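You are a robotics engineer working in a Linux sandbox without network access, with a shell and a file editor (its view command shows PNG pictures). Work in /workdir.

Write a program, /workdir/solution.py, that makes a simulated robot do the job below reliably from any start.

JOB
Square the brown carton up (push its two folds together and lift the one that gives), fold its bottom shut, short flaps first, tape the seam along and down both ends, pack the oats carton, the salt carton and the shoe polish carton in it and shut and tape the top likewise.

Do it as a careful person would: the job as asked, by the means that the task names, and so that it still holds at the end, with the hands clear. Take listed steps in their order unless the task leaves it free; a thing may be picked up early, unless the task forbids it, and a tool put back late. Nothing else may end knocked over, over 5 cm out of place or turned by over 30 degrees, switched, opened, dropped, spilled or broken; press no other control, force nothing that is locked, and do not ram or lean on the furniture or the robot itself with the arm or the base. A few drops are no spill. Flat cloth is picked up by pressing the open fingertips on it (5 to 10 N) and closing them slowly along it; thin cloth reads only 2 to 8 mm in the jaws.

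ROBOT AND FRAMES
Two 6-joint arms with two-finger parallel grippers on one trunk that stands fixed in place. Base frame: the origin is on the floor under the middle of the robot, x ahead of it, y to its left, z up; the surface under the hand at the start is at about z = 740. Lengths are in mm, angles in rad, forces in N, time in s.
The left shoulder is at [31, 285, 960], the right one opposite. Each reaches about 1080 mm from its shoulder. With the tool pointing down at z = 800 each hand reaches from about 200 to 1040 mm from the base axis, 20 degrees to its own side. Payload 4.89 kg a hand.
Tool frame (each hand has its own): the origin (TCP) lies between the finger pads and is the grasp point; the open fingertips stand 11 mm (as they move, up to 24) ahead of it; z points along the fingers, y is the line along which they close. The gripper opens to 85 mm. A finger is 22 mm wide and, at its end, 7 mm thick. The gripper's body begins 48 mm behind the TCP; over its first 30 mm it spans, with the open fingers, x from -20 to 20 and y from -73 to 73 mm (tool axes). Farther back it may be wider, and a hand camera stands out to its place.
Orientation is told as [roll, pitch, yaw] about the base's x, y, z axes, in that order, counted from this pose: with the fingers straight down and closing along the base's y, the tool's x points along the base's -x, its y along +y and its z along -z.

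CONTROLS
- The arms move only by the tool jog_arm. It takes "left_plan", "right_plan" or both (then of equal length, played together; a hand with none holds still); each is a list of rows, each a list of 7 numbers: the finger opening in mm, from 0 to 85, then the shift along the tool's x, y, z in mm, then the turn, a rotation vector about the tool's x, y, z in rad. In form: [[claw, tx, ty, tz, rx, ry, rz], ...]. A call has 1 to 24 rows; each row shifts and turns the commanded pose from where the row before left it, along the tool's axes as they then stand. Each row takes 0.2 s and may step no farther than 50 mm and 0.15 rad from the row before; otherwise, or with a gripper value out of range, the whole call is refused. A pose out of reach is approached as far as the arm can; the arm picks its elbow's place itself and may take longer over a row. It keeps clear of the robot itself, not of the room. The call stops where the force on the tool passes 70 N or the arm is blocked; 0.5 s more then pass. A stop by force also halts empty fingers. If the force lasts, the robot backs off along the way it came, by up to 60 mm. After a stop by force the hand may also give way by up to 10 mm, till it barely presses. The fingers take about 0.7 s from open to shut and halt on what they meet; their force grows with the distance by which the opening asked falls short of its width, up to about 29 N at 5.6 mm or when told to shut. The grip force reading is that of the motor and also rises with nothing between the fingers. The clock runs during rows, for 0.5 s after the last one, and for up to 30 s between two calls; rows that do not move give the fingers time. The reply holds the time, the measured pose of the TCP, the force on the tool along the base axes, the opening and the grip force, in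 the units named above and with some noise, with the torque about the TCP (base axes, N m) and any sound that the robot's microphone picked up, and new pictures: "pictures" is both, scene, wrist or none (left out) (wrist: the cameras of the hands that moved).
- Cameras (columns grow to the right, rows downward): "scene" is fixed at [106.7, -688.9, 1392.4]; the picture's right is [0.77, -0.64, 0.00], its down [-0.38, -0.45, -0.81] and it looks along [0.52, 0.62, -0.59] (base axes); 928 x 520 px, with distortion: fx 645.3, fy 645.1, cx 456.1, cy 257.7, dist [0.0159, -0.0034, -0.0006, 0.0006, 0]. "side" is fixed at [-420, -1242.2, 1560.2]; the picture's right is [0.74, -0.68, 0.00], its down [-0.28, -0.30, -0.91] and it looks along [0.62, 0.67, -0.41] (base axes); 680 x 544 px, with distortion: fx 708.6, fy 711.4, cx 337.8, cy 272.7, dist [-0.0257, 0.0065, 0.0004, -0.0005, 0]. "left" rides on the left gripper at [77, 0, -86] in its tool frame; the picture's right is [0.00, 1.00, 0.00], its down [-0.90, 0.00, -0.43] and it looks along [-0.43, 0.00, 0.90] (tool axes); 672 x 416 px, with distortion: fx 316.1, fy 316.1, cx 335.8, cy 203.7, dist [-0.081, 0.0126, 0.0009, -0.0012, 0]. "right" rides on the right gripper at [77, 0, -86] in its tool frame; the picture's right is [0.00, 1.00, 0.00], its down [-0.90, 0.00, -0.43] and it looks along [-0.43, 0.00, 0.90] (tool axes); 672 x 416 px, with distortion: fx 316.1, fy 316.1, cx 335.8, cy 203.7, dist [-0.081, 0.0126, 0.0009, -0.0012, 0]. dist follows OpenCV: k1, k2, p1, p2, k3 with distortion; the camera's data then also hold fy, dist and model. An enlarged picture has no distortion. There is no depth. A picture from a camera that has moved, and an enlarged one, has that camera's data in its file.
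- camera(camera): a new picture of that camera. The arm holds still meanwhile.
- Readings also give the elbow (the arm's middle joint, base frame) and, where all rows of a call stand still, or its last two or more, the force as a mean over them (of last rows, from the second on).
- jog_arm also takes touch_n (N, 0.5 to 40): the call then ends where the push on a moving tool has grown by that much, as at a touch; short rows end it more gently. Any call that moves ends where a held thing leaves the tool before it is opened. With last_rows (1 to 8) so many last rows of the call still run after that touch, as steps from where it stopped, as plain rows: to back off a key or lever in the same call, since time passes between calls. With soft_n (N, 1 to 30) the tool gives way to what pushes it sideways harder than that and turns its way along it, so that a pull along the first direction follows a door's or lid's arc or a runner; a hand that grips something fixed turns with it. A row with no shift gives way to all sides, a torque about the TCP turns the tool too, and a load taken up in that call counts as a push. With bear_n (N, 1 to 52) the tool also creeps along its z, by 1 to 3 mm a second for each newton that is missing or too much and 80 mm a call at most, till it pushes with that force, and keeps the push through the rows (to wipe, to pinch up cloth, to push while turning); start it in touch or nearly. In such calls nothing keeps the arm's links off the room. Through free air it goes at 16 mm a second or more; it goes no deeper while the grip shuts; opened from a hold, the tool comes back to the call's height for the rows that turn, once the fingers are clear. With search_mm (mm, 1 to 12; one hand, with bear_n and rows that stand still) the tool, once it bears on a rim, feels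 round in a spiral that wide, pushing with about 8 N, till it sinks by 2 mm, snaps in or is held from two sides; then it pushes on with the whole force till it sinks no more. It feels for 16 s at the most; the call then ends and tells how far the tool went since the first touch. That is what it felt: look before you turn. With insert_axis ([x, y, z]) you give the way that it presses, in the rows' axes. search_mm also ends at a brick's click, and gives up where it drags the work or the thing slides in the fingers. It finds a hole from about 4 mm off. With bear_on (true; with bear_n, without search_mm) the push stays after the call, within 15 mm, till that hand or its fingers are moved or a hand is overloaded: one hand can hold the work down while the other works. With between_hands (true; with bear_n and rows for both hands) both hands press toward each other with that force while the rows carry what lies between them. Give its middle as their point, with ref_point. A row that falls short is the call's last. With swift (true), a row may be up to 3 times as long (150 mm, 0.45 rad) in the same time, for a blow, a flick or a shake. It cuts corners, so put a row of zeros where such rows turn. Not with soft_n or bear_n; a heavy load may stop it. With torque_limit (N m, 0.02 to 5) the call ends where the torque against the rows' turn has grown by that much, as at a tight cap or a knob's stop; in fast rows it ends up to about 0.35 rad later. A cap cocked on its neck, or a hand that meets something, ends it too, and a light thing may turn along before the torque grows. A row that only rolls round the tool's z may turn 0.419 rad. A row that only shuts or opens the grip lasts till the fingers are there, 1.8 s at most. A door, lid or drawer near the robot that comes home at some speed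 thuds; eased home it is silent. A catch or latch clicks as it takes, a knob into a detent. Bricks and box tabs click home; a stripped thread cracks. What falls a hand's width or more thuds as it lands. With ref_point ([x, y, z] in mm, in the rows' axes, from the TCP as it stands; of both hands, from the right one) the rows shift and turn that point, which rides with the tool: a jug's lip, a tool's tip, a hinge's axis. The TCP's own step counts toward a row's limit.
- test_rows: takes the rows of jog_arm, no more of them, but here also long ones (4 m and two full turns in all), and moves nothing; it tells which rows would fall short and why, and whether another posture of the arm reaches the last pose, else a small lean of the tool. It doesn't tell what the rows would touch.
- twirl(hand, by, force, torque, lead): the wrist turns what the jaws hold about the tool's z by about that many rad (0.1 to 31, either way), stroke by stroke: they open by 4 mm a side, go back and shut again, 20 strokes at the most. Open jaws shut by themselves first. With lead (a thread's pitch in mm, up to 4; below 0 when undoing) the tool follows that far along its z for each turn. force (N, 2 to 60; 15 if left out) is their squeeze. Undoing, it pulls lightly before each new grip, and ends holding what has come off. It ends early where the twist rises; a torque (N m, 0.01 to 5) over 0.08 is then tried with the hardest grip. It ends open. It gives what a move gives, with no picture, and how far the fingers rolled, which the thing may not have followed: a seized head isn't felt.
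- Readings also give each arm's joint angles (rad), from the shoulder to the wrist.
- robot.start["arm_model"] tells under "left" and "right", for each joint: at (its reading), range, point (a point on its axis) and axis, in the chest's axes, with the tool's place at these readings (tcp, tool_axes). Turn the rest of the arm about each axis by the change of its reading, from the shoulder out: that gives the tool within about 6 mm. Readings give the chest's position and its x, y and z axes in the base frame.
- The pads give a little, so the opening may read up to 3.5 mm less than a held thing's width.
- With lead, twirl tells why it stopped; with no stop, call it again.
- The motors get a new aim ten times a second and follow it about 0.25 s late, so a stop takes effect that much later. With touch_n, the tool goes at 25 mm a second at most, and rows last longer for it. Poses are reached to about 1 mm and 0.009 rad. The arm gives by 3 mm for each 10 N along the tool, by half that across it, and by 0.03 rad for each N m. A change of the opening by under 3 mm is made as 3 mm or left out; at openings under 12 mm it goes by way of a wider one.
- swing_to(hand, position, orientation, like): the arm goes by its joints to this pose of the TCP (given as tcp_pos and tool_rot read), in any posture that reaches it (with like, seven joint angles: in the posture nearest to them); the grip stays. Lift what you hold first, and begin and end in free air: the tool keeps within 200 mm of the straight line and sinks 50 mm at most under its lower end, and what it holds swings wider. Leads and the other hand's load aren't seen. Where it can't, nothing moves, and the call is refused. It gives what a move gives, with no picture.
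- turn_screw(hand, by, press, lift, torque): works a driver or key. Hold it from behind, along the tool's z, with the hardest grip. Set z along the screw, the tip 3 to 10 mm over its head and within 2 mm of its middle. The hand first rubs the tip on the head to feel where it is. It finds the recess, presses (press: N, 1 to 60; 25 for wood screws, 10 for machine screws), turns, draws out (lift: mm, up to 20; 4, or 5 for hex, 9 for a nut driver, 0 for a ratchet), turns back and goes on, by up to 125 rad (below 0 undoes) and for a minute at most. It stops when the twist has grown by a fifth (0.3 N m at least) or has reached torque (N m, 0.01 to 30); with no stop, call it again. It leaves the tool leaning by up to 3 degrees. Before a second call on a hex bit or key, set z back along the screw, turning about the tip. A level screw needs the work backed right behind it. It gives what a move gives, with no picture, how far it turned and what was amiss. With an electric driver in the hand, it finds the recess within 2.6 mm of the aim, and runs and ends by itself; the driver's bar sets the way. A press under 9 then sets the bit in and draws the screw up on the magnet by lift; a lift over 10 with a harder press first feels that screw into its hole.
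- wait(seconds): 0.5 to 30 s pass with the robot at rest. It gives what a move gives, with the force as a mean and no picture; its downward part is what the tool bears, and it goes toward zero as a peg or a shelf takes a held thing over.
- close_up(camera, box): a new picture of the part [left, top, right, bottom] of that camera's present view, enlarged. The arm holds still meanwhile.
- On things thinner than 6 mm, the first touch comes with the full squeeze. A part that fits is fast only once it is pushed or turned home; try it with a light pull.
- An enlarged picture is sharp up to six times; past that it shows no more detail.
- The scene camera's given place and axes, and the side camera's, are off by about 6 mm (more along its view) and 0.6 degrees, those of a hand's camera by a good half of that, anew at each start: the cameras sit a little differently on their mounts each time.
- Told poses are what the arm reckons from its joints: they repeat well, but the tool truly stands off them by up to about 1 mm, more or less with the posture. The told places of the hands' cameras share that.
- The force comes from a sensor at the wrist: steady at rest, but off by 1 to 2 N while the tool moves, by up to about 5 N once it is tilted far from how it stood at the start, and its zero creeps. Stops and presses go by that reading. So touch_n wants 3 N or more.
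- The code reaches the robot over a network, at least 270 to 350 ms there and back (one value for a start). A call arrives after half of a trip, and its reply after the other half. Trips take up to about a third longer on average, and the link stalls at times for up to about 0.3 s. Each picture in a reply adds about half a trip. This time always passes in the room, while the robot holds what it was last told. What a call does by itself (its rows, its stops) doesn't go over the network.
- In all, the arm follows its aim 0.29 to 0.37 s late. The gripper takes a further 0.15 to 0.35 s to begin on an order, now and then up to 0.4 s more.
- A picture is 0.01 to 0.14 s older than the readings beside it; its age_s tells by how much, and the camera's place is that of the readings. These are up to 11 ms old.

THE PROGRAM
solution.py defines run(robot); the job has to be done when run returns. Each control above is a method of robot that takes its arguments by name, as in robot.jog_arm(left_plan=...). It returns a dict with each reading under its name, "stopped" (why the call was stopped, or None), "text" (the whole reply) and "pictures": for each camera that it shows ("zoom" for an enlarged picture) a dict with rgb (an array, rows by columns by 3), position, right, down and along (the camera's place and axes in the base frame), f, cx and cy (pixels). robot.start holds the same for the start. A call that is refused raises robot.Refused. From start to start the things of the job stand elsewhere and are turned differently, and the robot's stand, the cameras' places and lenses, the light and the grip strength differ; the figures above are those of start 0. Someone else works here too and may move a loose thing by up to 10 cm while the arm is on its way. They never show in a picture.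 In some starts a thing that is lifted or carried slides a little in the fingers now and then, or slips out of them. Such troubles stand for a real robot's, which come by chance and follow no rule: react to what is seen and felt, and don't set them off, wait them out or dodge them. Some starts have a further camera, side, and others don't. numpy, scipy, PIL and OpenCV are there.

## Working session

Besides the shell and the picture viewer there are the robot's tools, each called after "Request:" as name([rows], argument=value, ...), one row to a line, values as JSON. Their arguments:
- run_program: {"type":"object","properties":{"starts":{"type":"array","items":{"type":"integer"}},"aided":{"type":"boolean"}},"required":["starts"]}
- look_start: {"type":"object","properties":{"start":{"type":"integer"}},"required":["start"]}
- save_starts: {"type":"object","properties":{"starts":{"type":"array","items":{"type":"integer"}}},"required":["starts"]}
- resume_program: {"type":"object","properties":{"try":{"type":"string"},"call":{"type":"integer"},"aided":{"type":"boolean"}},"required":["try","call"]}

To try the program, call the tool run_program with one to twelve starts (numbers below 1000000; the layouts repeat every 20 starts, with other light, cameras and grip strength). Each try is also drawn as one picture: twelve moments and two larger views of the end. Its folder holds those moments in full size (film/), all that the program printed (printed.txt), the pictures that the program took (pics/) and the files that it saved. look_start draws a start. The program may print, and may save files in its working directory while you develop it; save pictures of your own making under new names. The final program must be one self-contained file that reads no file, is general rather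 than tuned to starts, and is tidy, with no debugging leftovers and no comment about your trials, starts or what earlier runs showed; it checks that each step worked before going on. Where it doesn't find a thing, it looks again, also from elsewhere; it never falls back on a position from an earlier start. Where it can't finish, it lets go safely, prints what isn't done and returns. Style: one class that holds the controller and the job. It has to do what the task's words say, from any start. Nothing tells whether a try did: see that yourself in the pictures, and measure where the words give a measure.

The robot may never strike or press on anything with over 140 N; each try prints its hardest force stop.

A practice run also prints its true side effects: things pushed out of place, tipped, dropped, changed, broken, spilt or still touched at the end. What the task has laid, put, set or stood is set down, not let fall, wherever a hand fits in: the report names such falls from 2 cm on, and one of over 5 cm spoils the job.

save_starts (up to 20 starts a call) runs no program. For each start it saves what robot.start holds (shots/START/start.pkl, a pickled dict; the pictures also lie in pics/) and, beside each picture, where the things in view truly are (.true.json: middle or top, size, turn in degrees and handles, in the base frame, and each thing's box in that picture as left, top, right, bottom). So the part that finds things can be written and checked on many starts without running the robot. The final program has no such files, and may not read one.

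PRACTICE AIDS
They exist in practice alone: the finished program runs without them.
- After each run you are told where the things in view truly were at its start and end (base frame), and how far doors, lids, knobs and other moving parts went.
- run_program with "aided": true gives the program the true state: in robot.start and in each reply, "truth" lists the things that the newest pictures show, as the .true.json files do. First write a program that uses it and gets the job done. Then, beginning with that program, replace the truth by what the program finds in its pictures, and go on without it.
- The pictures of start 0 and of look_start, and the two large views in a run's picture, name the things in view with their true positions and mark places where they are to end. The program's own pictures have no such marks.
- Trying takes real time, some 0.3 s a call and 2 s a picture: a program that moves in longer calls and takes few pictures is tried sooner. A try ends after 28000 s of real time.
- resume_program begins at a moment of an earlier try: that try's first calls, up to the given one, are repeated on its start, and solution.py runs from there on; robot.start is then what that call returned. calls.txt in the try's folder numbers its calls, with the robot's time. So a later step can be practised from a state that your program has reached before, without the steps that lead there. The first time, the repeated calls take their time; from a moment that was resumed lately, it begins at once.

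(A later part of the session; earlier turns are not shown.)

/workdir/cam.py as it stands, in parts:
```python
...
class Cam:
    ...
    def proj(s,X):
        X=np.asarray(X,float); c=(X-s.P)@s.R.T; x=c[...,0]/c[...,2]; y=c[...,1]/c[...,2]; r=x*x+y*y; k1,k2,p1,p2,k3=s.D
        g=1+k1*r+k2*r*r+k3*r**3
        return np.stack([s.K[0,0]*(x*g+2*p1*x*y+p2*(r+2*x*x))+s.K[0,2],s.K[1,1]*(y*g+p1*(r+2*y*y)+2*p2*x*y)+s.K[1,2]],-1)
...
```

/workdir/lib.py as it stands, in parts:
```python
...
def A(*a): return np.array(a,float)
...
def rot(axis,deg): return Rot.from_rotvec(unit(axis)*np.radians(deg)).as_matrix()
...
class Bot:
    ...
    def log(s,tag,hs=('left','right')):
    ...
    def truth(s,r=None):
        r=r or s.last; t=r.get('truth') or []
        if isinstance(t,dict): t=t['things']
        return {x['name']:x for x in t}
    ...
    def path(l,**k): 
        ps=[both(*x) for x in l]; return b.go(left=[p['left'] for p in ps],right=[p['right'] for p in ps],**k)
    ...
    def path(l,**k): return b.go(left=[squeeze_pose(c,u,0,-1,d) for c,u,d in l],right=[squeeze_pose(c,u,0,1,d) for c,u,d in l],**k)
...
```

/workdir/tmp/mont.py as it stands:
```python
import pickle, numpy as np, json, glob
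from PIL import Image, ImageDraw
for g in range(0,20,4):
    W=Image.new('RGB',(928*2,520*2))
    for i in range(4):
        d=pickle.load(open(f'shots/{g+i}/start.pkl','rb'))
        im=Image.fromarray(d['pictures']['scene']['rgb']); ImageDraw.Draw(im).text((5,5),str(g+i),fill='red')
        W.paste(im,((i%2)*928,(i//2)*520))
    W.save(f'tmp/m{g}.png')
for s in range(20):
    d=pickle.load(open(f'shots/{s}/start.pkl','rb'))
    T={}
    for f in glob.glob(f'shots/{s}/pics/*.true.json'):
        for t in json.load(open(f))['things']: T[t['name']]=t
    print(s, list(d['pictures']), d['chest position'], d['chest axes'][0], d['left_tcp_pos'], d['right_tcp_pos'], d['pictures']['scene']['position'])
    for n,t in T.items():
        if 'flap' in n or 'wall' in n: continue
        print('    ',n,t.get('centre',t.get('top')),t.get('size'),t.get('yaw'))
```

```bash
cd /workdir; for f in e_sq.py e2.py e3.py e4.py e5.py e6.py; do echo "#### $f"; cat $f; done
```

```text
#### e_sq.py
def peek(b):
    r=b.r.camera(camera='scene'); clog(b,r)
def run(robot):
    b=Bot(robot); t=b.truth()['brown carton']; c=A(*t['centre'][:2],740); u=rot(Z,t['yaw'])@X; v=np.cross(Z,u)
    Aa=c-120*u
    RL=frame(-Z,v); RR=frame(-Z,-v); g=60
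    ll=A(-11,0,tipz(g))
    b.go(left=[at(Aa-3*u+100*Z,RL,ll,g),at(Aa-3*u+1.5*Z,RL,ll,g)],right=[at(c+300*u+100*Z,RR,ll,g),at(c+300*u+1.5*Z,RR,ll,g)],tag='down')
    b.go(right=at(c+275*u+1.5*Z,RR,ll),mm=2,touch_n=5,tag='push'); 
    P=b.cmd['right'][0]+RR@ll
    b.go(left=at(Aa-3*u+8*u+1.5*Z,RL,ll),right=at(P-8*u,RR,ll),mm=2,tag='push')
    B=P-170*u; B[2]=743.5; ct=A(-11,0,tipz(g)-9)
    def arc(th):
        d=np.cos(np.radians(th))*u+np.sin(np.radians(th))*Z; C=B+170*d; dg=unit(C-(B-240*u))
        pre=max(2,8*min(1,6/th))
        return at(C-pre*dg+Z*1*(th<3),rot(v,-th/4)@RR,ct)
    def lf(th):
        k=max(0,min(45,th-60)); R=rot(v,-k)@RL
        return at(Aa-3*u+8*min(1,6/th)*u+(1.5+22*np.sin(np.radians(k)))*Z,R,ll)
    def sweep(l,tag): b.go(left=[lf(a) for a in l],right=[arc(a) for a in l],tag=tag)
    sweep([3,4,5,6,8,10,13,16,20],'20'); peek(b)
    sweep(range(25,61,5),'60'); peek(b)
    prev=60
    for top in(90,110,125):
        sweep(range(prev+5,top+1,5),f'{top}'); peek(b)
        P,R=b.cmd['right']
        l=[arc(a) for a in range(top,top-41,-5)]
        b.go(right=l,tag='back'); peek(b); b.last=robot.wait(seconds=5); peek(b)
        b.go(right=l[::-1]); prev=top
#### e2.py
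def run(robot):
    b=Bot(robot); r=peek(b); c,u,w=cpose(b,r); u[2]=0; u=unit(u); v=np.cross(Z,u); print(c,u*100)
    S=(122,46); L=(86.5,50.5); RS=G(-Z,-v); cl=c+45*v; log=b.log; b.log=lambda t,h: log(t,h) if t or b.last['stopped'] else 0
    b.go(left=[second_pose(cl,-u,*S,0,150,RS,5),second_pose(cl+90*Z,-u,*S,60,62,RS,5)],right=[first_pose(c+100*Z,u,*S,60,45)])
    b.go(left=second_pose(cl,-u,*S,55,62,RS),right=first_pose(c,u,*S,55,45))
    b.go(right=[first_pose(c,u,*S,a,42) for a in(70,80,93)],mm=8,touch_n=15)
    b.go(left=[second_pose(cl,-u,*S,a,r,RS) for a,r in((68,66),(80,75),(92,79.5))],mm=8,touch_n=15)
    cr=c+50*u
    b.go(right=[first_pose(c+40*u+80*Z,u,*S,93,42),edge_pose(cr,-v,*L,0,lift=50),edge_pose(cr,-v,*L,0,lift=8)])
    b.go(right=[edge_pose(cr,-v,*L,a) for a in range(0,66,5)]+[first_pose(cr,-v,*L,a,75,25) for a in(70,80,90)],mm=6,touch_n=15,tag='long 1'); peek(b)
    b.go(left=[(b.cmd['left'][0]+120*Z,None),edge_pose(c,v,*L,0,lift=40)])
    b.go(right=[first_pose(cr,-v,*L,a,75,25) for a in(70,50,35)]+[(c+330*Z-250*v+100*u,None)],left=edge_pose(c,v,*L,0,lift=8)); peek(b)
    b.go(left=[edge_pose(c,v,*L,a) for a in range(0,66,5)]+[first_pose(c,v,*L,a,75,25) for a in(70,80,90)],mm=6,touch_n=15,tag='long 2'); peek(b)
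    b.go(left=[first_pose(c,v,*L,a,75,25) for a in(70,50,35)]+[(c+200*Z,G(-Z,u),85)]); r=peek(b); print(cpose(b,r))
    o=A(619,-571,0)-rot(Z,10)@A(93,17,0); p0,roll,piv,xg=gun_pick_path(o,10)
    b.go(right=[(p0[0]+250*Z,p0[1],45),(p0[0]+40*Z,p0[1])]); b.go(right=p0,mm=10); b.grip('right',0)
    b.go(right=roll,mm=5); P,R=about(p0,piv,xg,60); b.go(right=[(P+60*Z,about(p0,piv,xg,90)[1]),(P+330*Z,None)],mm=25,tag='lifted')
    P,R=b.cmd['right']; b.go(right=(P+60*Z,G(R[:,2],-Z)),tag='hanging'); print(np.degrees(b.last['right_joint angles']))
    P,R,_=gun_pose(c+200*u+150*Z-60*v,u,0)
    b.last=robot.swing_to(hand='right',position=P.tolist(),orientation=R2rpy(R).tolist(),like=np.radians([-24,27,0,80,30,-21,0]).tolist()); b.sync(); b.log('swung',['right']); print(np.degrees(b.last['right_joint angles']))
    r=peek(b); gunlog(b,r); b.cam('side'); b.cam('right'); b.cam('left')
#### e3.py
def run(robot):
    b=Bot(robot); c=A(577,-171,876); u=rot(Z,-45)@X; v=np.cross(Z,u); top=928.5; b.gap['right']=0; b.gap['left']=85
    def fl(tag):
        F=b.force('right')-F0; P,R=b.meas('right'); p=P+R@A(-185,-33,3)-c; print(tag,'roller u %.1f v %.1f z %.1f'%(p@u,p@v,p[2]+876-top),'F u %.1f v %.1f z %.1f'%(F@u,F@v,F[2]),'gap',b.last['right_finger_gap'],'L',b.force('left'),b.last['stopped'] or '')
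    log=b.log; b.log=lambda t,h: log(t,h) if t or b.last['stopped'] else 0
    RL=rot(v,-25)@G(-Z,u); lp=lambda h: at(c-75*u+(top-876+h)*Z,RL,A(11,0,10),85)
    b.go(left=[lp(110),lp(60)]); b.go(left=lp(-8),mm=5,tag='left'); peek(b)
    gp=lambda a,z,psi: gun_pose(A(c[0],c[1],top+z)+a*u,u,psi)
    b.go(right=[gp(160,40,-5),gp(160,-55,-5),gp(146,-55,-5)],mm=20); F0=b.force('right'); fl('near')
    b.go(right=gp(127,-55,-5),mm=2); fl('press')
    b.go(right=gp(127,-2,-5),mm=4); fl('up')
    for a,z in((127,6),(125,12),(121,15),(114,14),(105,12.5),(70,12.5),(40,12.5)):
        b.go(right=gp(a,z,-5),mm=4); fl('top')
    r=peek(b); gunlog(b,r); b.cam('left'); b.cam('right'); b.cam('side')
#### e4.py
def run(robot):
    b=Bot(robot); c=A(577,-171,876); u=rot(Z,-45)@X; v=np.cross(Z,u); top=928.5; b.gap['right']=0; b.gap['left']=85
    log=b.log; b.log=lambda t,h: log(t,h) if t else 0
    def fl(tag):
        F=b.force('right')-F0; P,R=b.meas('right'); p=P+R@A(-185,-33,3)-c; print(tag,'roller u %.1f v %.1f z %.1f'%(p@u,p@v,p[2]+876-top),'F u %.1f v %.1f z %.1f'%(F@u,F@v,F[2]),'gap',b.last['right_finger_gap'],'L',b.force('left'),b.last['stopped'] or '',b.last.get('sound',''))
    gp=lambda a,z,psi: gun_pose(A(c[0],c[1],top+z)+a*u,u,psi); F0=A(2.7,-.1,-9.2)
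    P,R=b.cmd['left']; print(b.go(left=(P+40*Z,R))); b.sync(); fl('after stop')
    RH=rot(u,-30)@G(-Z,-v); lp=lambda h,a=60,s=55: at(c+a*u+s*v+(top-876+h)*Z,RH,A(11,0,24),0)
    b.go(left=[(P+70*Z+100*v,R),lp(70,0,130)])
    b.go(right=gp(40,12.5,-5),mm=8); fl('top')
    b.go(right=gp(-112,12.5,-5),mm=8); fl('top')
    b.go(left=[lp(30),lp(8)]); b.go(left=lp(-6),mm=3,tag='hold')
    b.go(right=[gp(a,z,p) for a,z,p in((-120,15.5,-5),(-130,14,15),(-139,5,40),(-142,-10,60),(-142,-18,60))],mm=6); fl('round'); F0=b.force('right')
    b.go(right=gp(-133,-18,60),mm=2); fl('press')
    b.go(right=gp(-133,-55,60),mm=4); fl('down')
    zoom=lambda: robot.close_up(camera='side',box=[250,150,520,400])
    zoom()
    for a in(-150,-175,-200,-230):
        b.go(right=gp(a,-55,60),mm=6); fl('off'); zoom()
    peek(b)
#### e5.py
def run(robot):
    b=Bot(robot); c=A(577,-171,876); u=rot(Z,-45)@X; v=np.cross(Z,u); top=928.5; b.gap['right']=0; b.gap['left']=0
    log=b.log; b.log=lambda t,h: log(t,h) if t else 0
    def fl(tag):
        F=b.force('right')-F0; P,R=b.meas('right'); p=P+R@A(-185,-33,3)-c; print(tag,'roller u %.1f v %.1f z %.1f'%(p@u,p@v,p[2]+876-top),'F u %.1f v %.1f z %.1f'%(F@u,F@v,F[2]),'gap',b.last['right_finger_gap'],b.last['stopped'] or '',[k for k in b.last if k not in K])
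    K=set(b.last); gp=lambda a,z,psi: gun_pose(A(c[0],c[1],top+z)+a*u,u,psi); F0=A(2.7,-.1,-9.2); b.cmd['right']=gp(-133,-55,60)[:2]
    zoom=lambda: robot.close_up(camera='side',box=[280,170,460,340])
    for p in(50,42,35,28):
        b.go(right=gp(-135,-55,p),mm=6); fl('tilt %d'%p)
    zoom()
    for a in(-150,-165,-190,-205,-215,-225):
        b.go(right=gp(a,-55,28),mm=6); fl('off'); zoom()
#### e6.py
def run(robot):
    b=Bot(robot); o=A(619,-571,0)-rot(Z,10)@A(93,17,0); xg=rot(Z,10)@X; yg=np.cross(Z,xg)
    for lean in(45,):
        R=rot(yg,-lean)@G(-Z,-xg); P=A(o[0],o[1],772)+38*xg; print(R[:,2]*100,R[:,0]*100)
        b.go(left=([450,330,1100],R0),right=[([550,-500,1050],rot(Z,-90)@R0,45),([550,-550,1000],G(-Z,-xg)),(P+150*Z,R)],tag='above'); print(np.degrees(b.last['right_joint angles'])); b.cam('right')
        b.go(right=(P+30*Z,R)); b.go(right=(P,R),mm=4,touch_n=5,tag='down'); b.cam('right'); b.grip('right',0); r=b.r.camera(camera='scene'); gunlog(b,r)
        b.go(right=(P+100*Z,R),mm=8,tag='lift'); r=b.r.camera(camera='scene'); gunlog(b,r); b.cam('right'); print(b.last['right_ft_torque'])
        b.last=robot.wait(seconds=5); r=b.r.camera(camera='scene'); gunlog(b,r)
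        t=P+120*Z+30*xg; b.go(left=lookpose(t+330*yg+120*Z,t,-Z),tag='look'); b.cam('left'); robot.close_up(camera='left',box=[190,60,480,300])
```

```bash
cd /workdir; cat kin.py cam.py tmp/k2.py tmp/lay.py mont.py mk.sh
```

```text
import numpy as np, pickle
from lib import *
M=pickle.load(open('/workdir/shots/0/start.pkl','rb'))['arm_model']; CH=A(0,0,960)
def fk(h,q,pts=False):
    m=M[h]; R=np.eye(3); t=np.zeros(3); ax=[]; pt=[]
    for i in range(7):
        a=np.array(m['axis'][i]); p=np.array(m['point'][i]); ax.append(R@a); pt.append(R@p+t+CH)
        Q=Rot.from_rotvec(a*(q[i]-m['at'][i])).as_matrix(); t=R@(p-Q@p)+t; R=R@Q
    P=R@np.array(m['tcp'])+t+CH; T=R@np.array(m['tool_axes']).T
    return (P,T,np.array(ax),np.array(pt))
def ik(h,P,R,q,it=30):
    q=np.array(q,float)
    for _ in range(it):
        p,T,ax,pt=fk(h,q); e=np.r_[(P-p)/300,Rot.from_matrix(R@T.T).as_rotvec()]
        if np.abs(e).max()<1e-3: break
        J=np.vstack([np.cross(ax,p-pt).T/300,ax.T]); d=J.T@np.linalg.solve(J@J.T+1e-4*np.eye(6),e); q+=d*min(1,.3/np.abs(d).max())
    return q,np.abs(e).max()
def follow(h,poses,q=None,show=True):
    q=np.array(M[h]['at']) if q is None else q; P,R=fk(h,q)[:2]; rg=np.array(M[h]['range'])
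    for P1,R1 in poses:
        P1=np.array(P1,float); rv=Rot.from_matrix(R1@R.T).as_rotvec(); n=int(max(np.linalg.norm(P1-P)/25,np.linalg.norm(rv)/.07,1)); bad=0; st=0
        for k in range(1,n+1):
            q0=q; q,e=ik(h,P+(P1-P)*k/n,Rot.from_rotvec(rv*k/n).as_matrix()@R,q); st=max(st,np.abs(q-q0).max())
            bad=max(bad,e>5e-3,2*((q<rg[:,0]-1e-6)|(q>rg[:,1]+1e-6)).any())
        P,R=P1,R1; pt=fk(h,q)[3]
        if show: print(h[0],P.round(),'q',np.degrees(q[[0,1,3,4,5,6]]).round(),'step %.2f'%st,'BAD%d'%bad if bad else '','elbow',pt[3].round(),'w1',pt[4].round(),'w2',pt[5].round(),'w3',pt[6].round())
    return q
def segd(p,q,r,s):
    t=np.linspace(0,1,12)[:,None]; a=p+(q-p)*t; d=s-r; k=np.clip((a-r)@d/max(d@d,1e-9),0,1)[:,None]
    return np.linalg.norm(a-r-k*d,axis=1).min()
def caps(h,q,gun=False):
    P,T,ax,pt=fk(h,q); x,y,z=T.T; wc=pt[6]-100*z; lat=ax[3]*((pt[4]-pt[3])@ax[3]); sh=pt[1]+ax[1]*((pt[3]-pt[1])@ax[1])
    C={'upper':(sh,pt[3],60),'elbow':(pt[3],pt[3]+lat,62),'fore':(pt[3]+lat,pt[4],45),'w12':(pt[4]-(pt[5]-pt[4])*.2,pt[5],48),'w2':(pt[5]+(pt[5]-wc)*.2,wc,48),'w3':(wc-20*z,P-100*z,45),'grip':(P-65*z-50*y,P-65*z+50*y,22),'cam':(P-100*z-35*x,P-105*z+80*x,20),'tip':(P-50*z,P+10*z,15)}
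    if gun:
        xg=(x+z)/2**.5; yg=-y; C['handle']=(P-90*xg,P+30*xg,18); C['roll']=(P+89*xg+26*yg,P+90*xg+26*yg,58)
    return C
def gap(a,b): return min((segd(*a[i][:2],*b[j][:2])-a[i][2]-b[j][2],i,j) for i in a for j in b)
def track(h,poses,q):
    P,R=fk(h,q)[:2]; out=[]
    for p in poses:
        P1,R1=np.array(p[0],float),p[1]; rv=Rot.from_matrix(R1@R.T).as_rotvec(); n=int(max(np.linalg.norm(P1-P)/60,np.linalg.norm(rv)/.2,1))
        for k in range(1,n+1): q,e=ik(h,P+(P1-P)*k/n,Rot.from_rotvec(rv*k/n).as_matrix()@R,q); out.append((q,e))
        P,R=P1,R1
    return out
import numpy as np, cv2, json
from PIL import Image
class Cam:
    def __init__(s,d):
        if isinstance(d,str):
            p=d; d=json.load(open(p.replace('.png','.json'))); d['rgb']=np.array(Image.open(p).convert('RGB'))
        s.rgb=d['rgb']; s.P=np.array(d['position'],float); s.R=np.array([d['right'],d['down'],d['along']],float)
        s.K=np.array([[d['f'],0,d['cx']],[0,d.get('fy',d['f']),d['cy']],[0,0,1]]); s.D=np.array(d.get('dist',[0]*5),float)
    def proj(s,X):
        X=np.asarray(X,float); c=(X-s.P)@s.R.T; x=c[...,0]/c[...,2]; y=c[...,1]/c[...,2]; r=x*x+y*y; k1,k2,p1,p2,k3=s.D
        g=1+k1*r+k2*r*r+k3*r**3
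        return np.stack([s.K[0,0]*(x*g+2*p1*x*y+p2*(r+2*x*x))+s.K[0,2],s.K[1,1]*(y*g+p1*(r+2*y*y)+2*p2*x*y)+s.K[1,2]],-1)
    def ray(s,uv):
        n=cv2.undistortPoints(np.asarray(uv,float).reshape(-1,1,2),s.K,s.D).reshape(-1,2)
        return np.c_[n,np.ones(len(n))]@s.R
    def onz(s,uv,z):
        r=s.ray(uv); return s.P+r*((z-s.P[2])/r[:,2])[:,None]
    def ortho(s,O,U,V,nu,nv,px=1.):
        u,v=np.meshgrid(np.arange(nu)*px,np.arange(nv)*px)
        m=s.proj(np.asarray(O,float)+u[...,None]*np.asarray(U,float)+v[...,None]*np.asarray(V,float)).astype(np.float32)
        return cv2.remap(s.rgb,m[...,0],m[...,1],cv2.INTER_CUBIC)
import sys; sys.path.insert(0,'/workdir')
from kin import *
def gp(Pr,u,psi):
    p=np.radians(psi); xg=-Z*np.cos(p)+u*np.sin(p); zg=-np.cross(Z,u); yg=np.cross(zg,xg)
    R=np.column_stack([(xg+zg)/2**.5,-yg,(xg-zg)/2**.5]); return (Pr-193*xg+33*yg+2*zg,R)
xg=rot(Z,10)@X; Rg=rot(np.cross(Z,xg),-45)@G(-Z,-xg)
q0=track('right',[([550,-500,1050],rot(Z,-90)@R0),([600,-580,1050],G(-Z,-xg)),([600,-580,1000],Rg)],np.array(M['right']['at']))[-1][0]
for az in(-90,-70,-45,-20,0,20):
  for c in(A(575,-220,0),A(670,-285,0),A(665,-120,0),A(580,-120,0)):
    u=rot(Z,az)@X; v=np.cross(Z,u); o=''
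    for top in(929,845):
        ps=[gp(c+170*u+(top+30)*Z,u,0),gp(c+136*u+(top-55)*Z,u,-5),gp(c+136*u+(top+15)*Z,u,-5),gp(c+40*u+(top+14)*Z,u,0),gp(c-120*u+(top+14)*Z,u,0),gp(c-140*u+(top-15)*Z,u,58),gp(c-136*u+(top-55)*Z,u,58),gp(c-170*u+(top-55)*Z,u,30)]
        qq=track('right',ps[:1],q0)[-1][0]; tr=track('right',ps,qq); Q=np.degrees([t[0] for t in tr]); e=max(t[1] for t in tr)
        RL=rot(v,-25)@G(-Z,u); RH=rot(u,-30)@G(-Z,-v)
        l1=track('left',[at(c-75*u+top*Z,RL,A(11,0,10))],np.array(M['left']['at']))[-1]; l2=track('left',[at(c+40*u+55*v+(top+30)*Z,RH,A(11,0,24))],l1[0])[-1]
        q40=track('right',ps[3:4],qq)[-1][0]; g1=gap(caps('left',l1[0]),caps('right',q40,1)); g2=min(gap(caps('left',l2[0]),caps('right',t[0],1)) for t in track('right',ps[4:],track('right',ps[4:5],q40)[-1][0]))
        low=min(min(k[0][2],k[1][2])-k[2] for t in tr for k in caps('right',t[0]).values())
        o+=' | e%d el %3d-%3d q5 %4d..%4d q6 %4d..%4d q7 %4d..%4d low %3d Lel %3d g %3d %3d'%(e>5e-3 or l2[1]>5e-3,Q[:,3].min(),Q[:,3].max(),Q[:,4].min(),Q[:,4].max(),Q[:,5].min(),Q[:,5].max(),Q[:,6].min(),Q[:,6].max(),low,np.degrees(l2[0][3]),g1[0],g2[0])
    print(az,c[:2].astype(int),o)
import json,glob,numpy as np,pickle
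def truth(s):
    T={}
    for f in glob.glob(f'/workdir/shots/{s}/pics/*.true.json'):
        d=json.load(open(f)); d=d['things'] if isinstance(d,dict) else d
        for x in d: T[x['name']]=x
    return T
if __name__=='__main__':
  for s in range(20):
    T=truth(s); f=lambda n:('%4d,%4d,%4d'%(T[n]['centre'][0],T[n]['centre'][1],T[n]['yaw']) if n in T else '      -       ')
    st=pickle.load(open(f'/workdir/shots/{s}/start.pkl','rb'))
    print('%2d'%s,'C',f('brown carton'),'leaf',f('leaflet'),'gun',f('red tape gun'),'o',f('oats carton'),'s',f('salt carton'),'p',f('shoe polish carton'),'ch',np.round(st['chest position']).astype(int),'side' in st['pictures'])
  print(truth(0)['leaflet']); print(truth(0)['oats carton']); print(sorted(set(n for s in range(20) for n in truth(s))))
import sys
from PIL import Image, ImageDraw
import os
out,cols,w=sys.argv[1],int(sys.argv[2]),int(sys.argv[3]); fs=sys.argv[4:]
ims=[Image.open(f).convert('RGB') for f in fs]; ims=[i.resize((w,int(i.height*w/i.width)),Image.LANCZOS) for i in ims]
h=max(i.height for i in ims); W=Image.new('RGB',(w*cols,h*((len(ims)+cols-1)//cols)))
for k,(i,f) in enumerate(zip(ims,fs)):
    ImageDraw.Draw(i).text((4,4),os.path.basename(f),fill='red'); W.paste(i,(k%cols*w,k//cols*h))
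W.save(out)
#!/bin/bash
cat lib.py "$@" > solution.py
```

```bash
cd /workdir; python tmp/lay.py; nproc; free -g; ls runs; ls shots/3 shots/3/pics
```

```text
 0 C  553,-139, -83 leaf  835,-231, -89 gun       -        o  715,  93, 119 s  513, 136,-109 p  421,  36, -93 ch [  0   0 960] True
 1 C  650,-183, -81 leaf       -        gun  772,-584,  22 o  666,  -9, 177 s  691, 111,  -3 p  841, -98,-175 ch [  0   0 960] True
 2 C  611, -37,-103 leaf       -        gun  642,-481,  -4 o  796, 183,-124 s  617, 203,  56 p  464, 182,-113 ch [  0   0 960] True
 3 C  529,-165, -58 leaf       -        gun  668,-507,   1 o  839,  87, 120 s  660, 174, 149 p  675,  75,-161 ch [  0   0 960] True
 4 C  695,-115, -92 leaf       -        gun       -        o  840, 231, -16 s  799, 119, -76 p  538,  75,   5 ch [  0   0 960] True
 5 C  700,-102,-108 leaf       -        gun       -        o  782, 127, 150 s  642, 153,  13 p  513, 136, 162 ch [  0   0 960] True
 6 C  645,-230, -90 leaf       -        gun       -        o  727,  35, -97 s  844,  33,  64 p  638,  44, 102 ch [  0   0 960] True
 7 C  645, -80, -90 leaf       -        gun       -        o  693, 189,-106 s  531, 269, -70 p  530, 133,  98 ch [  0   0 960] True
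 8 C  578,-122,-102 leaf       -        gun       -        o  595, 112, 172 s  618, 214,-138 p  472, 100, -74 ch [  0   0 960] True
 9 C  587, -87, -88 leaf       -        gun       -        o  748, 194, 175 s  589, 142, -57 p  475, 185, 145 ch [  0   0 960] True
10 C  486,-155, -87 leaf       -        gun  624,-565,  29 o  675, 183,  -1 s  546,  59, -14 p  420, 172, -84 ch [  0   0 960] True
11 C  651,   4, -99 leaf       -        gun       -        o  809, 238, -31 s  456, 143, 148 p  577, 305,-152 ch [  0   0 960] True
12 C  595,-130, -90 leaf       -        gun  619,-571,  10 o  731, 108,  -9 s  596, 176,  69 p  440,  84,-153 ch [  0   0 960] True
13 C  696,-116,-101 leaf       -        gun       -        o  725,  64, 171 s  657, 202,  77 p  877, 122,-116 ch [  0   0 960] True
14 C  695,-230, -90 leaf       -        gun       -        o  876,  49, 110 s  696, -22,-160 p  571, 102, 140 ch [  0   0 960] True
15 C  720,-241,-102 leaf       -        gun       -        o  786,  69,  71 s  654,  87, -80 p  624, -34, 119 ch [  0   0 960] True
16 C  595, -80, -90 leaf       -        gun       -        o  726, 234,  36 s  579, 126, 102 p  460, 166,  34 ch [  0   0 960] True
17 C  595,-130, -90 leaf       -        gun  619,-571,  10 o  748, 124, 119 s  582,  66, -98 p  565, 206, -81 ch [  0   0 960] True
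18 C  788, -34, -95 leaf       -        gun  745,-438,  30 o  750, 269, 102 s  613, 149, -12 p  630, 292, 167 ch [  0   0 960] True
19 C  492,-179, -71 leaf  889,-267, -98 gun       -        o  741,  93,-122 s  520,  45, -39 p  452, 145, -16 ch [  0   0 960] True
{'name': 'leaflet', 'centre': [835.0, -231.0, 873.0], 'size': [420.0, 193.0, 265.0], 'yaw': -89.0, 'tilt': 0, 'foot_top_z': [740.0, 1005.0], 'box': [-20, 247, 233, 434]}
{'name': 'oats carton', 'centre': [715.0, 93.0, 760.0], 'size': [130.0, 55.0, 40.0], 'yaw': 119.0, 'tilt': 0, 'foot_top_z': [740.0, 780.0], 'box': [229, 208, 323, 283]}
['brown carton', 'brown carton back bottom flap', 'brown carton back top flap', 'brown carton back wall', 'brown carton front bottom flap', 'brown carton front top flap', 'brown carton inside', 'brown carton left bottom flap', 'brown carton left top flap', 'brown carton left wall', 'brown carton right bottom flap', 'brown carton right top flap', 'brown carton right wall', 'eight tile', 'five tile', 'leaflet', 'oats carton', 'red tape gun', 'salt carton', 'seven tile', 'shoe polish carton', 'six tile', 'three tile', 'zero tile']
2
               total        used        free      shared  buff/cache   available
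Mem:               3           0           3           0           0           3
Swap:              0           0           0
002_start12
003_start12
004_start17
005_start17
006_start17
007_start17
008_start12
009_start12
010_start12
011_start12
012_start12
013_start9
014_start12
015_start12
016_start12
017_start12
018_start12
019_start12
020_start12
021_start12
022_start12
023_start12
024_start12
025_start12
shots/3:
pics
start.pkl

shots/3/pics:
000_left.json
000_left.png
000_left.true.json
000_right.json
000_right.png
000_right.true.json
000_scene.json
000_scene.png
000_scene.true.json
000_side.json
000_side.png
000_side.true.json
```

View /workdir/start0/pics/000_scene.png

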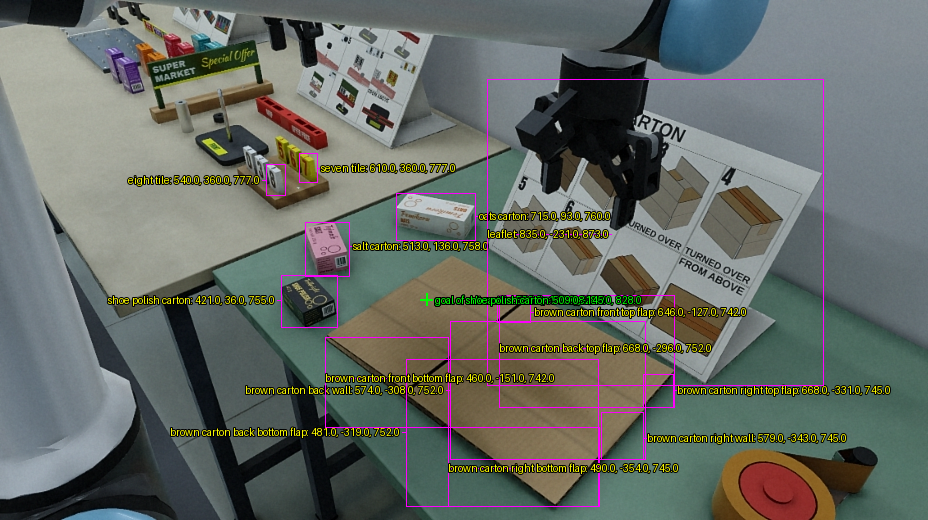

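```bash
cd /workdir; python mont.py tmp/m.png 4 480 $(for s in 1 2 3 4 6 10 11 13 14 15 18 19; do echo shots/$s/pics/000_scene.png; done); cat runs/025_start12/calls.txt | head -20; ls runs/025_start12 runs/025_start12/pics; python - <<'E'
import json
d=json.load(open('/workdir/shots/3/pics/000_scene.true.json'))
d=d['things'] if isinstance(d,dict) else d
for x in d:
    if x['name'] in('brown carton','brown carton inside','brown carton left top flap','red tape gun','salt carton'): print(x)
E
```

```text
1 5.7 s jog_arm
2 7.5 s jog_arm
3 7.8 s camera
4 9.7 s jog_arm
5 12.3 s jog_arm
6 12.6 s camera
7 14.6 s jog_arm
8 14.9 s camera
9 18.7 s jog_arm
10 19.0 s camera
11 19.6 s camera
12 25.6 s wait
13 25.9 s camera
14 30.9 s jog_arm
15 31.2 s camera
16 31.7 s close_up
runs/025_start12:
calls.txt
film
film.png
pics
printed.txt
solution.py

runs/025_start12/pics:
000_left.json
000_left.png
000_right.json
000_right.png
000_scene.json
000_scene.png
000_side.json
000_side.png
004_right.json
004_right.png
008_right.json
008_right.png
010_scene.json
010_scene.png
012_scene.json
012_scene.png
013_right.json
013_right.png
016_scene.json
016_scene.png
018_left.json
018_left.png
020_zoom.json
020_zoom.png
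{'name': 'brown carton', 'centre': [529.0, -165.0, 742.0], 'size': [240.0, 101.0, 4.0], 'yaw': -58.0, 'tilt': 0, 'foot_top_z': [740.0, 743.0], 'box': [444, 344, 500, 350]}
{'name': 'brown carton inside', 'top': [492.0, -189.0, 828.0], 'size': [228.0, 158.0], 'yaw': -58.0}
{'name': 'salt carton', 'centre': [660.0, 174.0, 758.0], 'size': [95.0, 52.0, 36.0], 'yaw': 149.0, 'tilt': 0, 'foot_top_z': [740.0, 776.0], 'box': [283, 368, 335, 423]}
{'name': 'red tape gun', 'centre': [668.0, -507.0, 769.0], 'size': [307.0, 125.0, 58.0], 'yaw': 1.0, 'tilt': 0, 'foot_top_z': [740.0, 798.0], 'handles': [[575.0, -527.0, 769.0]], 'box': [436, 105, 554, 176]}
```

View /workdir/tmp/m.png

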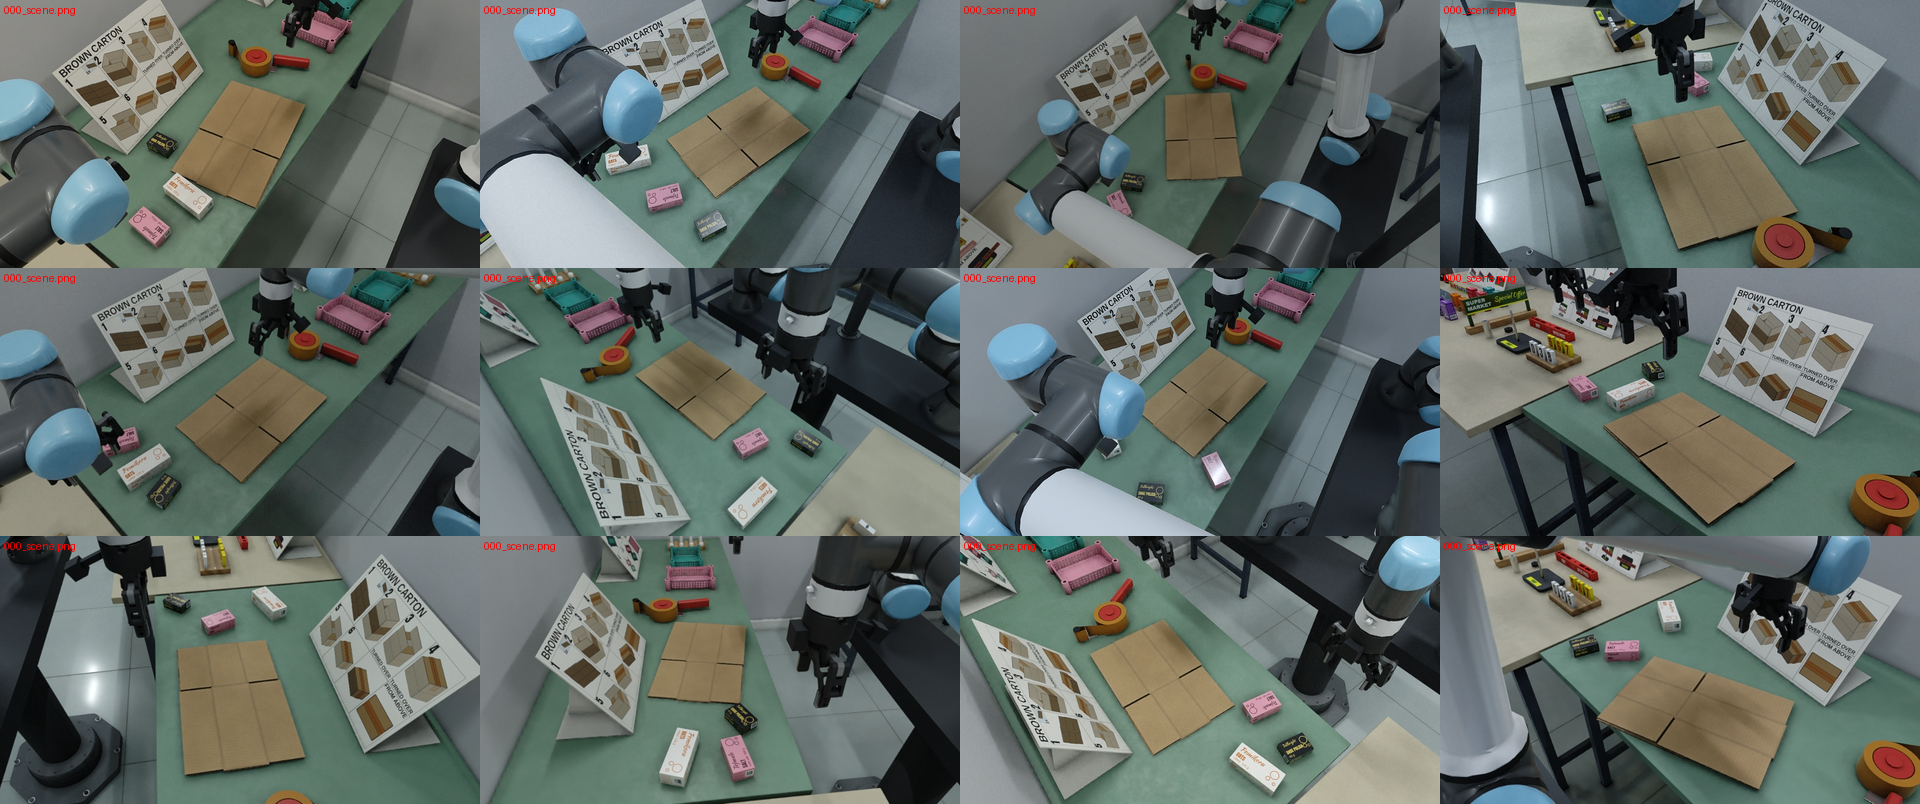

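```bash
cd /workdir
python mont.py tmp/m.png 4 480 $(for s in 1 2 3 4 6 10 11 14; do echo shots/$s/pics/000_left.png shots/$s/pics/000_right.png; done)
```

```text
(no output)
```

View /workdir/tmp/m.png

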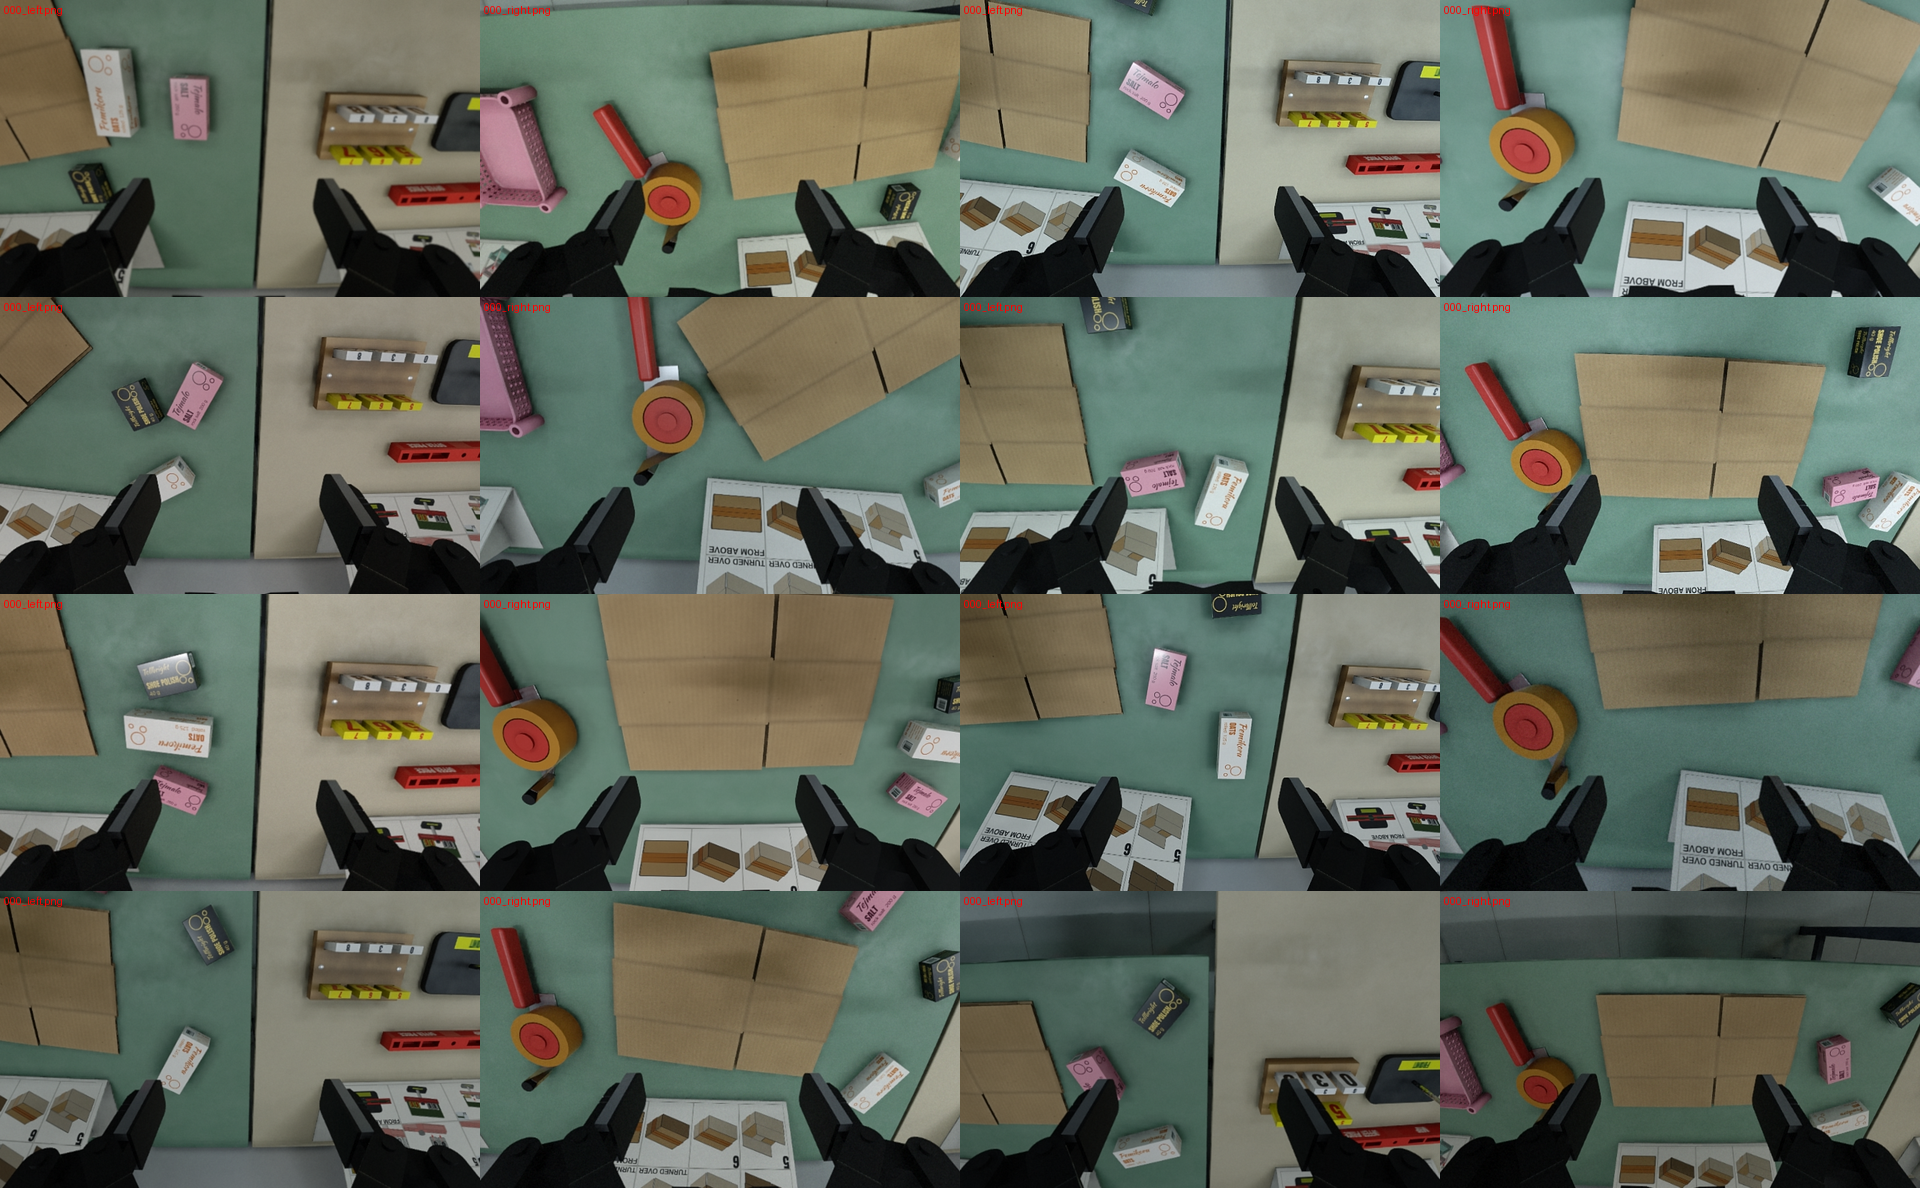

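```bash
cd /workdir; cat > tmp/col.py <<'E'
import sys; sys.path[:0]=['/workdir','/workdir/tmp']
from lib import *; from cam import Cam; from lay import truth
import matplotlib; matplotlib.use('Agg'); import matplotlib.pyplot as plt
fig,ax=plt.subplots(1,2,figsize=(14,7))
for s in range(20):
    T=truth(s)
    for h in('left','right'):
        C=Cam(f'/workdir/shots/{s}/pics/000_{h}.png'); im=cv2.GaussianBlur(C.rgb.astype(np.float32),(0,0),.7)+4
        L=np.dstack([np.log(im[...,0]/im[...,1]),np.log(im[...,2]/im[...,1])])
        g=L[(L[...,0]<-.12)&(im[...,1]>50)&(L[...,1]<.05)]; ref=np.median(g,0)
        def samp(c,yaw,a,b,z,col):
            p=A(c[0],c[1],z)+(np.random.uniform(-1,1,(60,3))*[a,b,0])@rot(Z,yaw).T; q=C.proj(p).round().astype(int)
            q=q[(q[:,0]>0)&(q[:,0]<672)&(q[:,1]>0)&(q[:,1]<245)]; l=L[q[:,1],q[:,0]]
            ax[0].plot(*l.T,'.',c=col,ms=2); ax[1].plot(*(l-ref).T,'.',c=col,ms=2)
        l=g[np.random.randint(len(g),size=100)]; ax[0].plot(*l.T,'.',c='g',ms=2); ax[1].plot(*(l-ref).T,'.',c='g',ms=2)
        t=T['brown carton']; samp(A(*t['centre'])+rot(Z,t['yaw'])@X*85,t['yaw'],190,120,752,'brown')
        for n,col in(('oats carton','c'),('salt carton','m'),('shoe polish carton','k')):
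            t=T[n]; samp(t['centre'],t['yaw'],t['size'][0]/2-6,t['size'][1]/2-6,740+t['size'][2],col)
        if 'red tape gun' in T:
            t=T['red tape gun']; o=A(*t['handles'][0]); R=rot(Z,t['yaw']); samp(o,t['yaw'],50,5,782,'r'); samp(o+R@A(127,26,0),0,18,18,797,'r'); samp(o+R@A(127+44,26,0),0,3,8,795,'orange')
        if h=='left': samp(A(500,450,0),0,60,30,740,'y')
for a in ax: a.grid()
plt.tight_layout(); plt.savefig('/workdir/tmp/m.png',dpi=80)
def rect(c,yaw,a,b): return np.array([A(*c[:2],0)+rot(Z,yaw)@A(i*a,j*b,0) for i,j in((1,1),(1,-1),(-1,-1),(-1,1))])[:,:2]
def dist(p,q):
    f=lambda p,q:min(-cv2.pointPolygonTest(q.astype(np.float32),tuple(map(float,p[i]+(p[i-1]-p[i])*k)),True) for i in range(4) for k in np.linspace(0,1,30))
    return min(f(p,q),f(q,p))
for s in range(20):
    T=truth(s); t=T['brown carton']; u=rot(Z,t['yaw'])@X; c=A(*t['centre']); Gd=[T[n] for n in('oats carton','salt carton','shoe polish carton')]
    R=[rect(g['centre'],g['yaw'],g['size'][0]/2,g['size'][1]/2) for g in Gd]
    spot=rect(c-140*u,t['yaw'],20,45)
    fing=[min(dist(rect(g['centre'],g['yaw'],11,g['size'][1]/2),R[j]) for j in range(3) if j!=i) for i,g in enumerate(Gd)]
    print(s,'spot %4.0f'%min(dist(spot,r) for r in R),'carton %4.0f'%min(dist(rect(c+85*u,t['yaw'],205,136),r) for r in R),'finger room',np.round(fing))
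E
python tmp/col.py
```

```text
Traceback (most recent call last):
  File "/workdir/tmp/col.py", line 3, in <module>
    import matplotlib; matplotlib.use('Agg'); import matplotlib.pyplot as plt
    ^^^^^^^^^^^^^^^^^
ModuleNotFoundError: No module named 'matplotlib'
```

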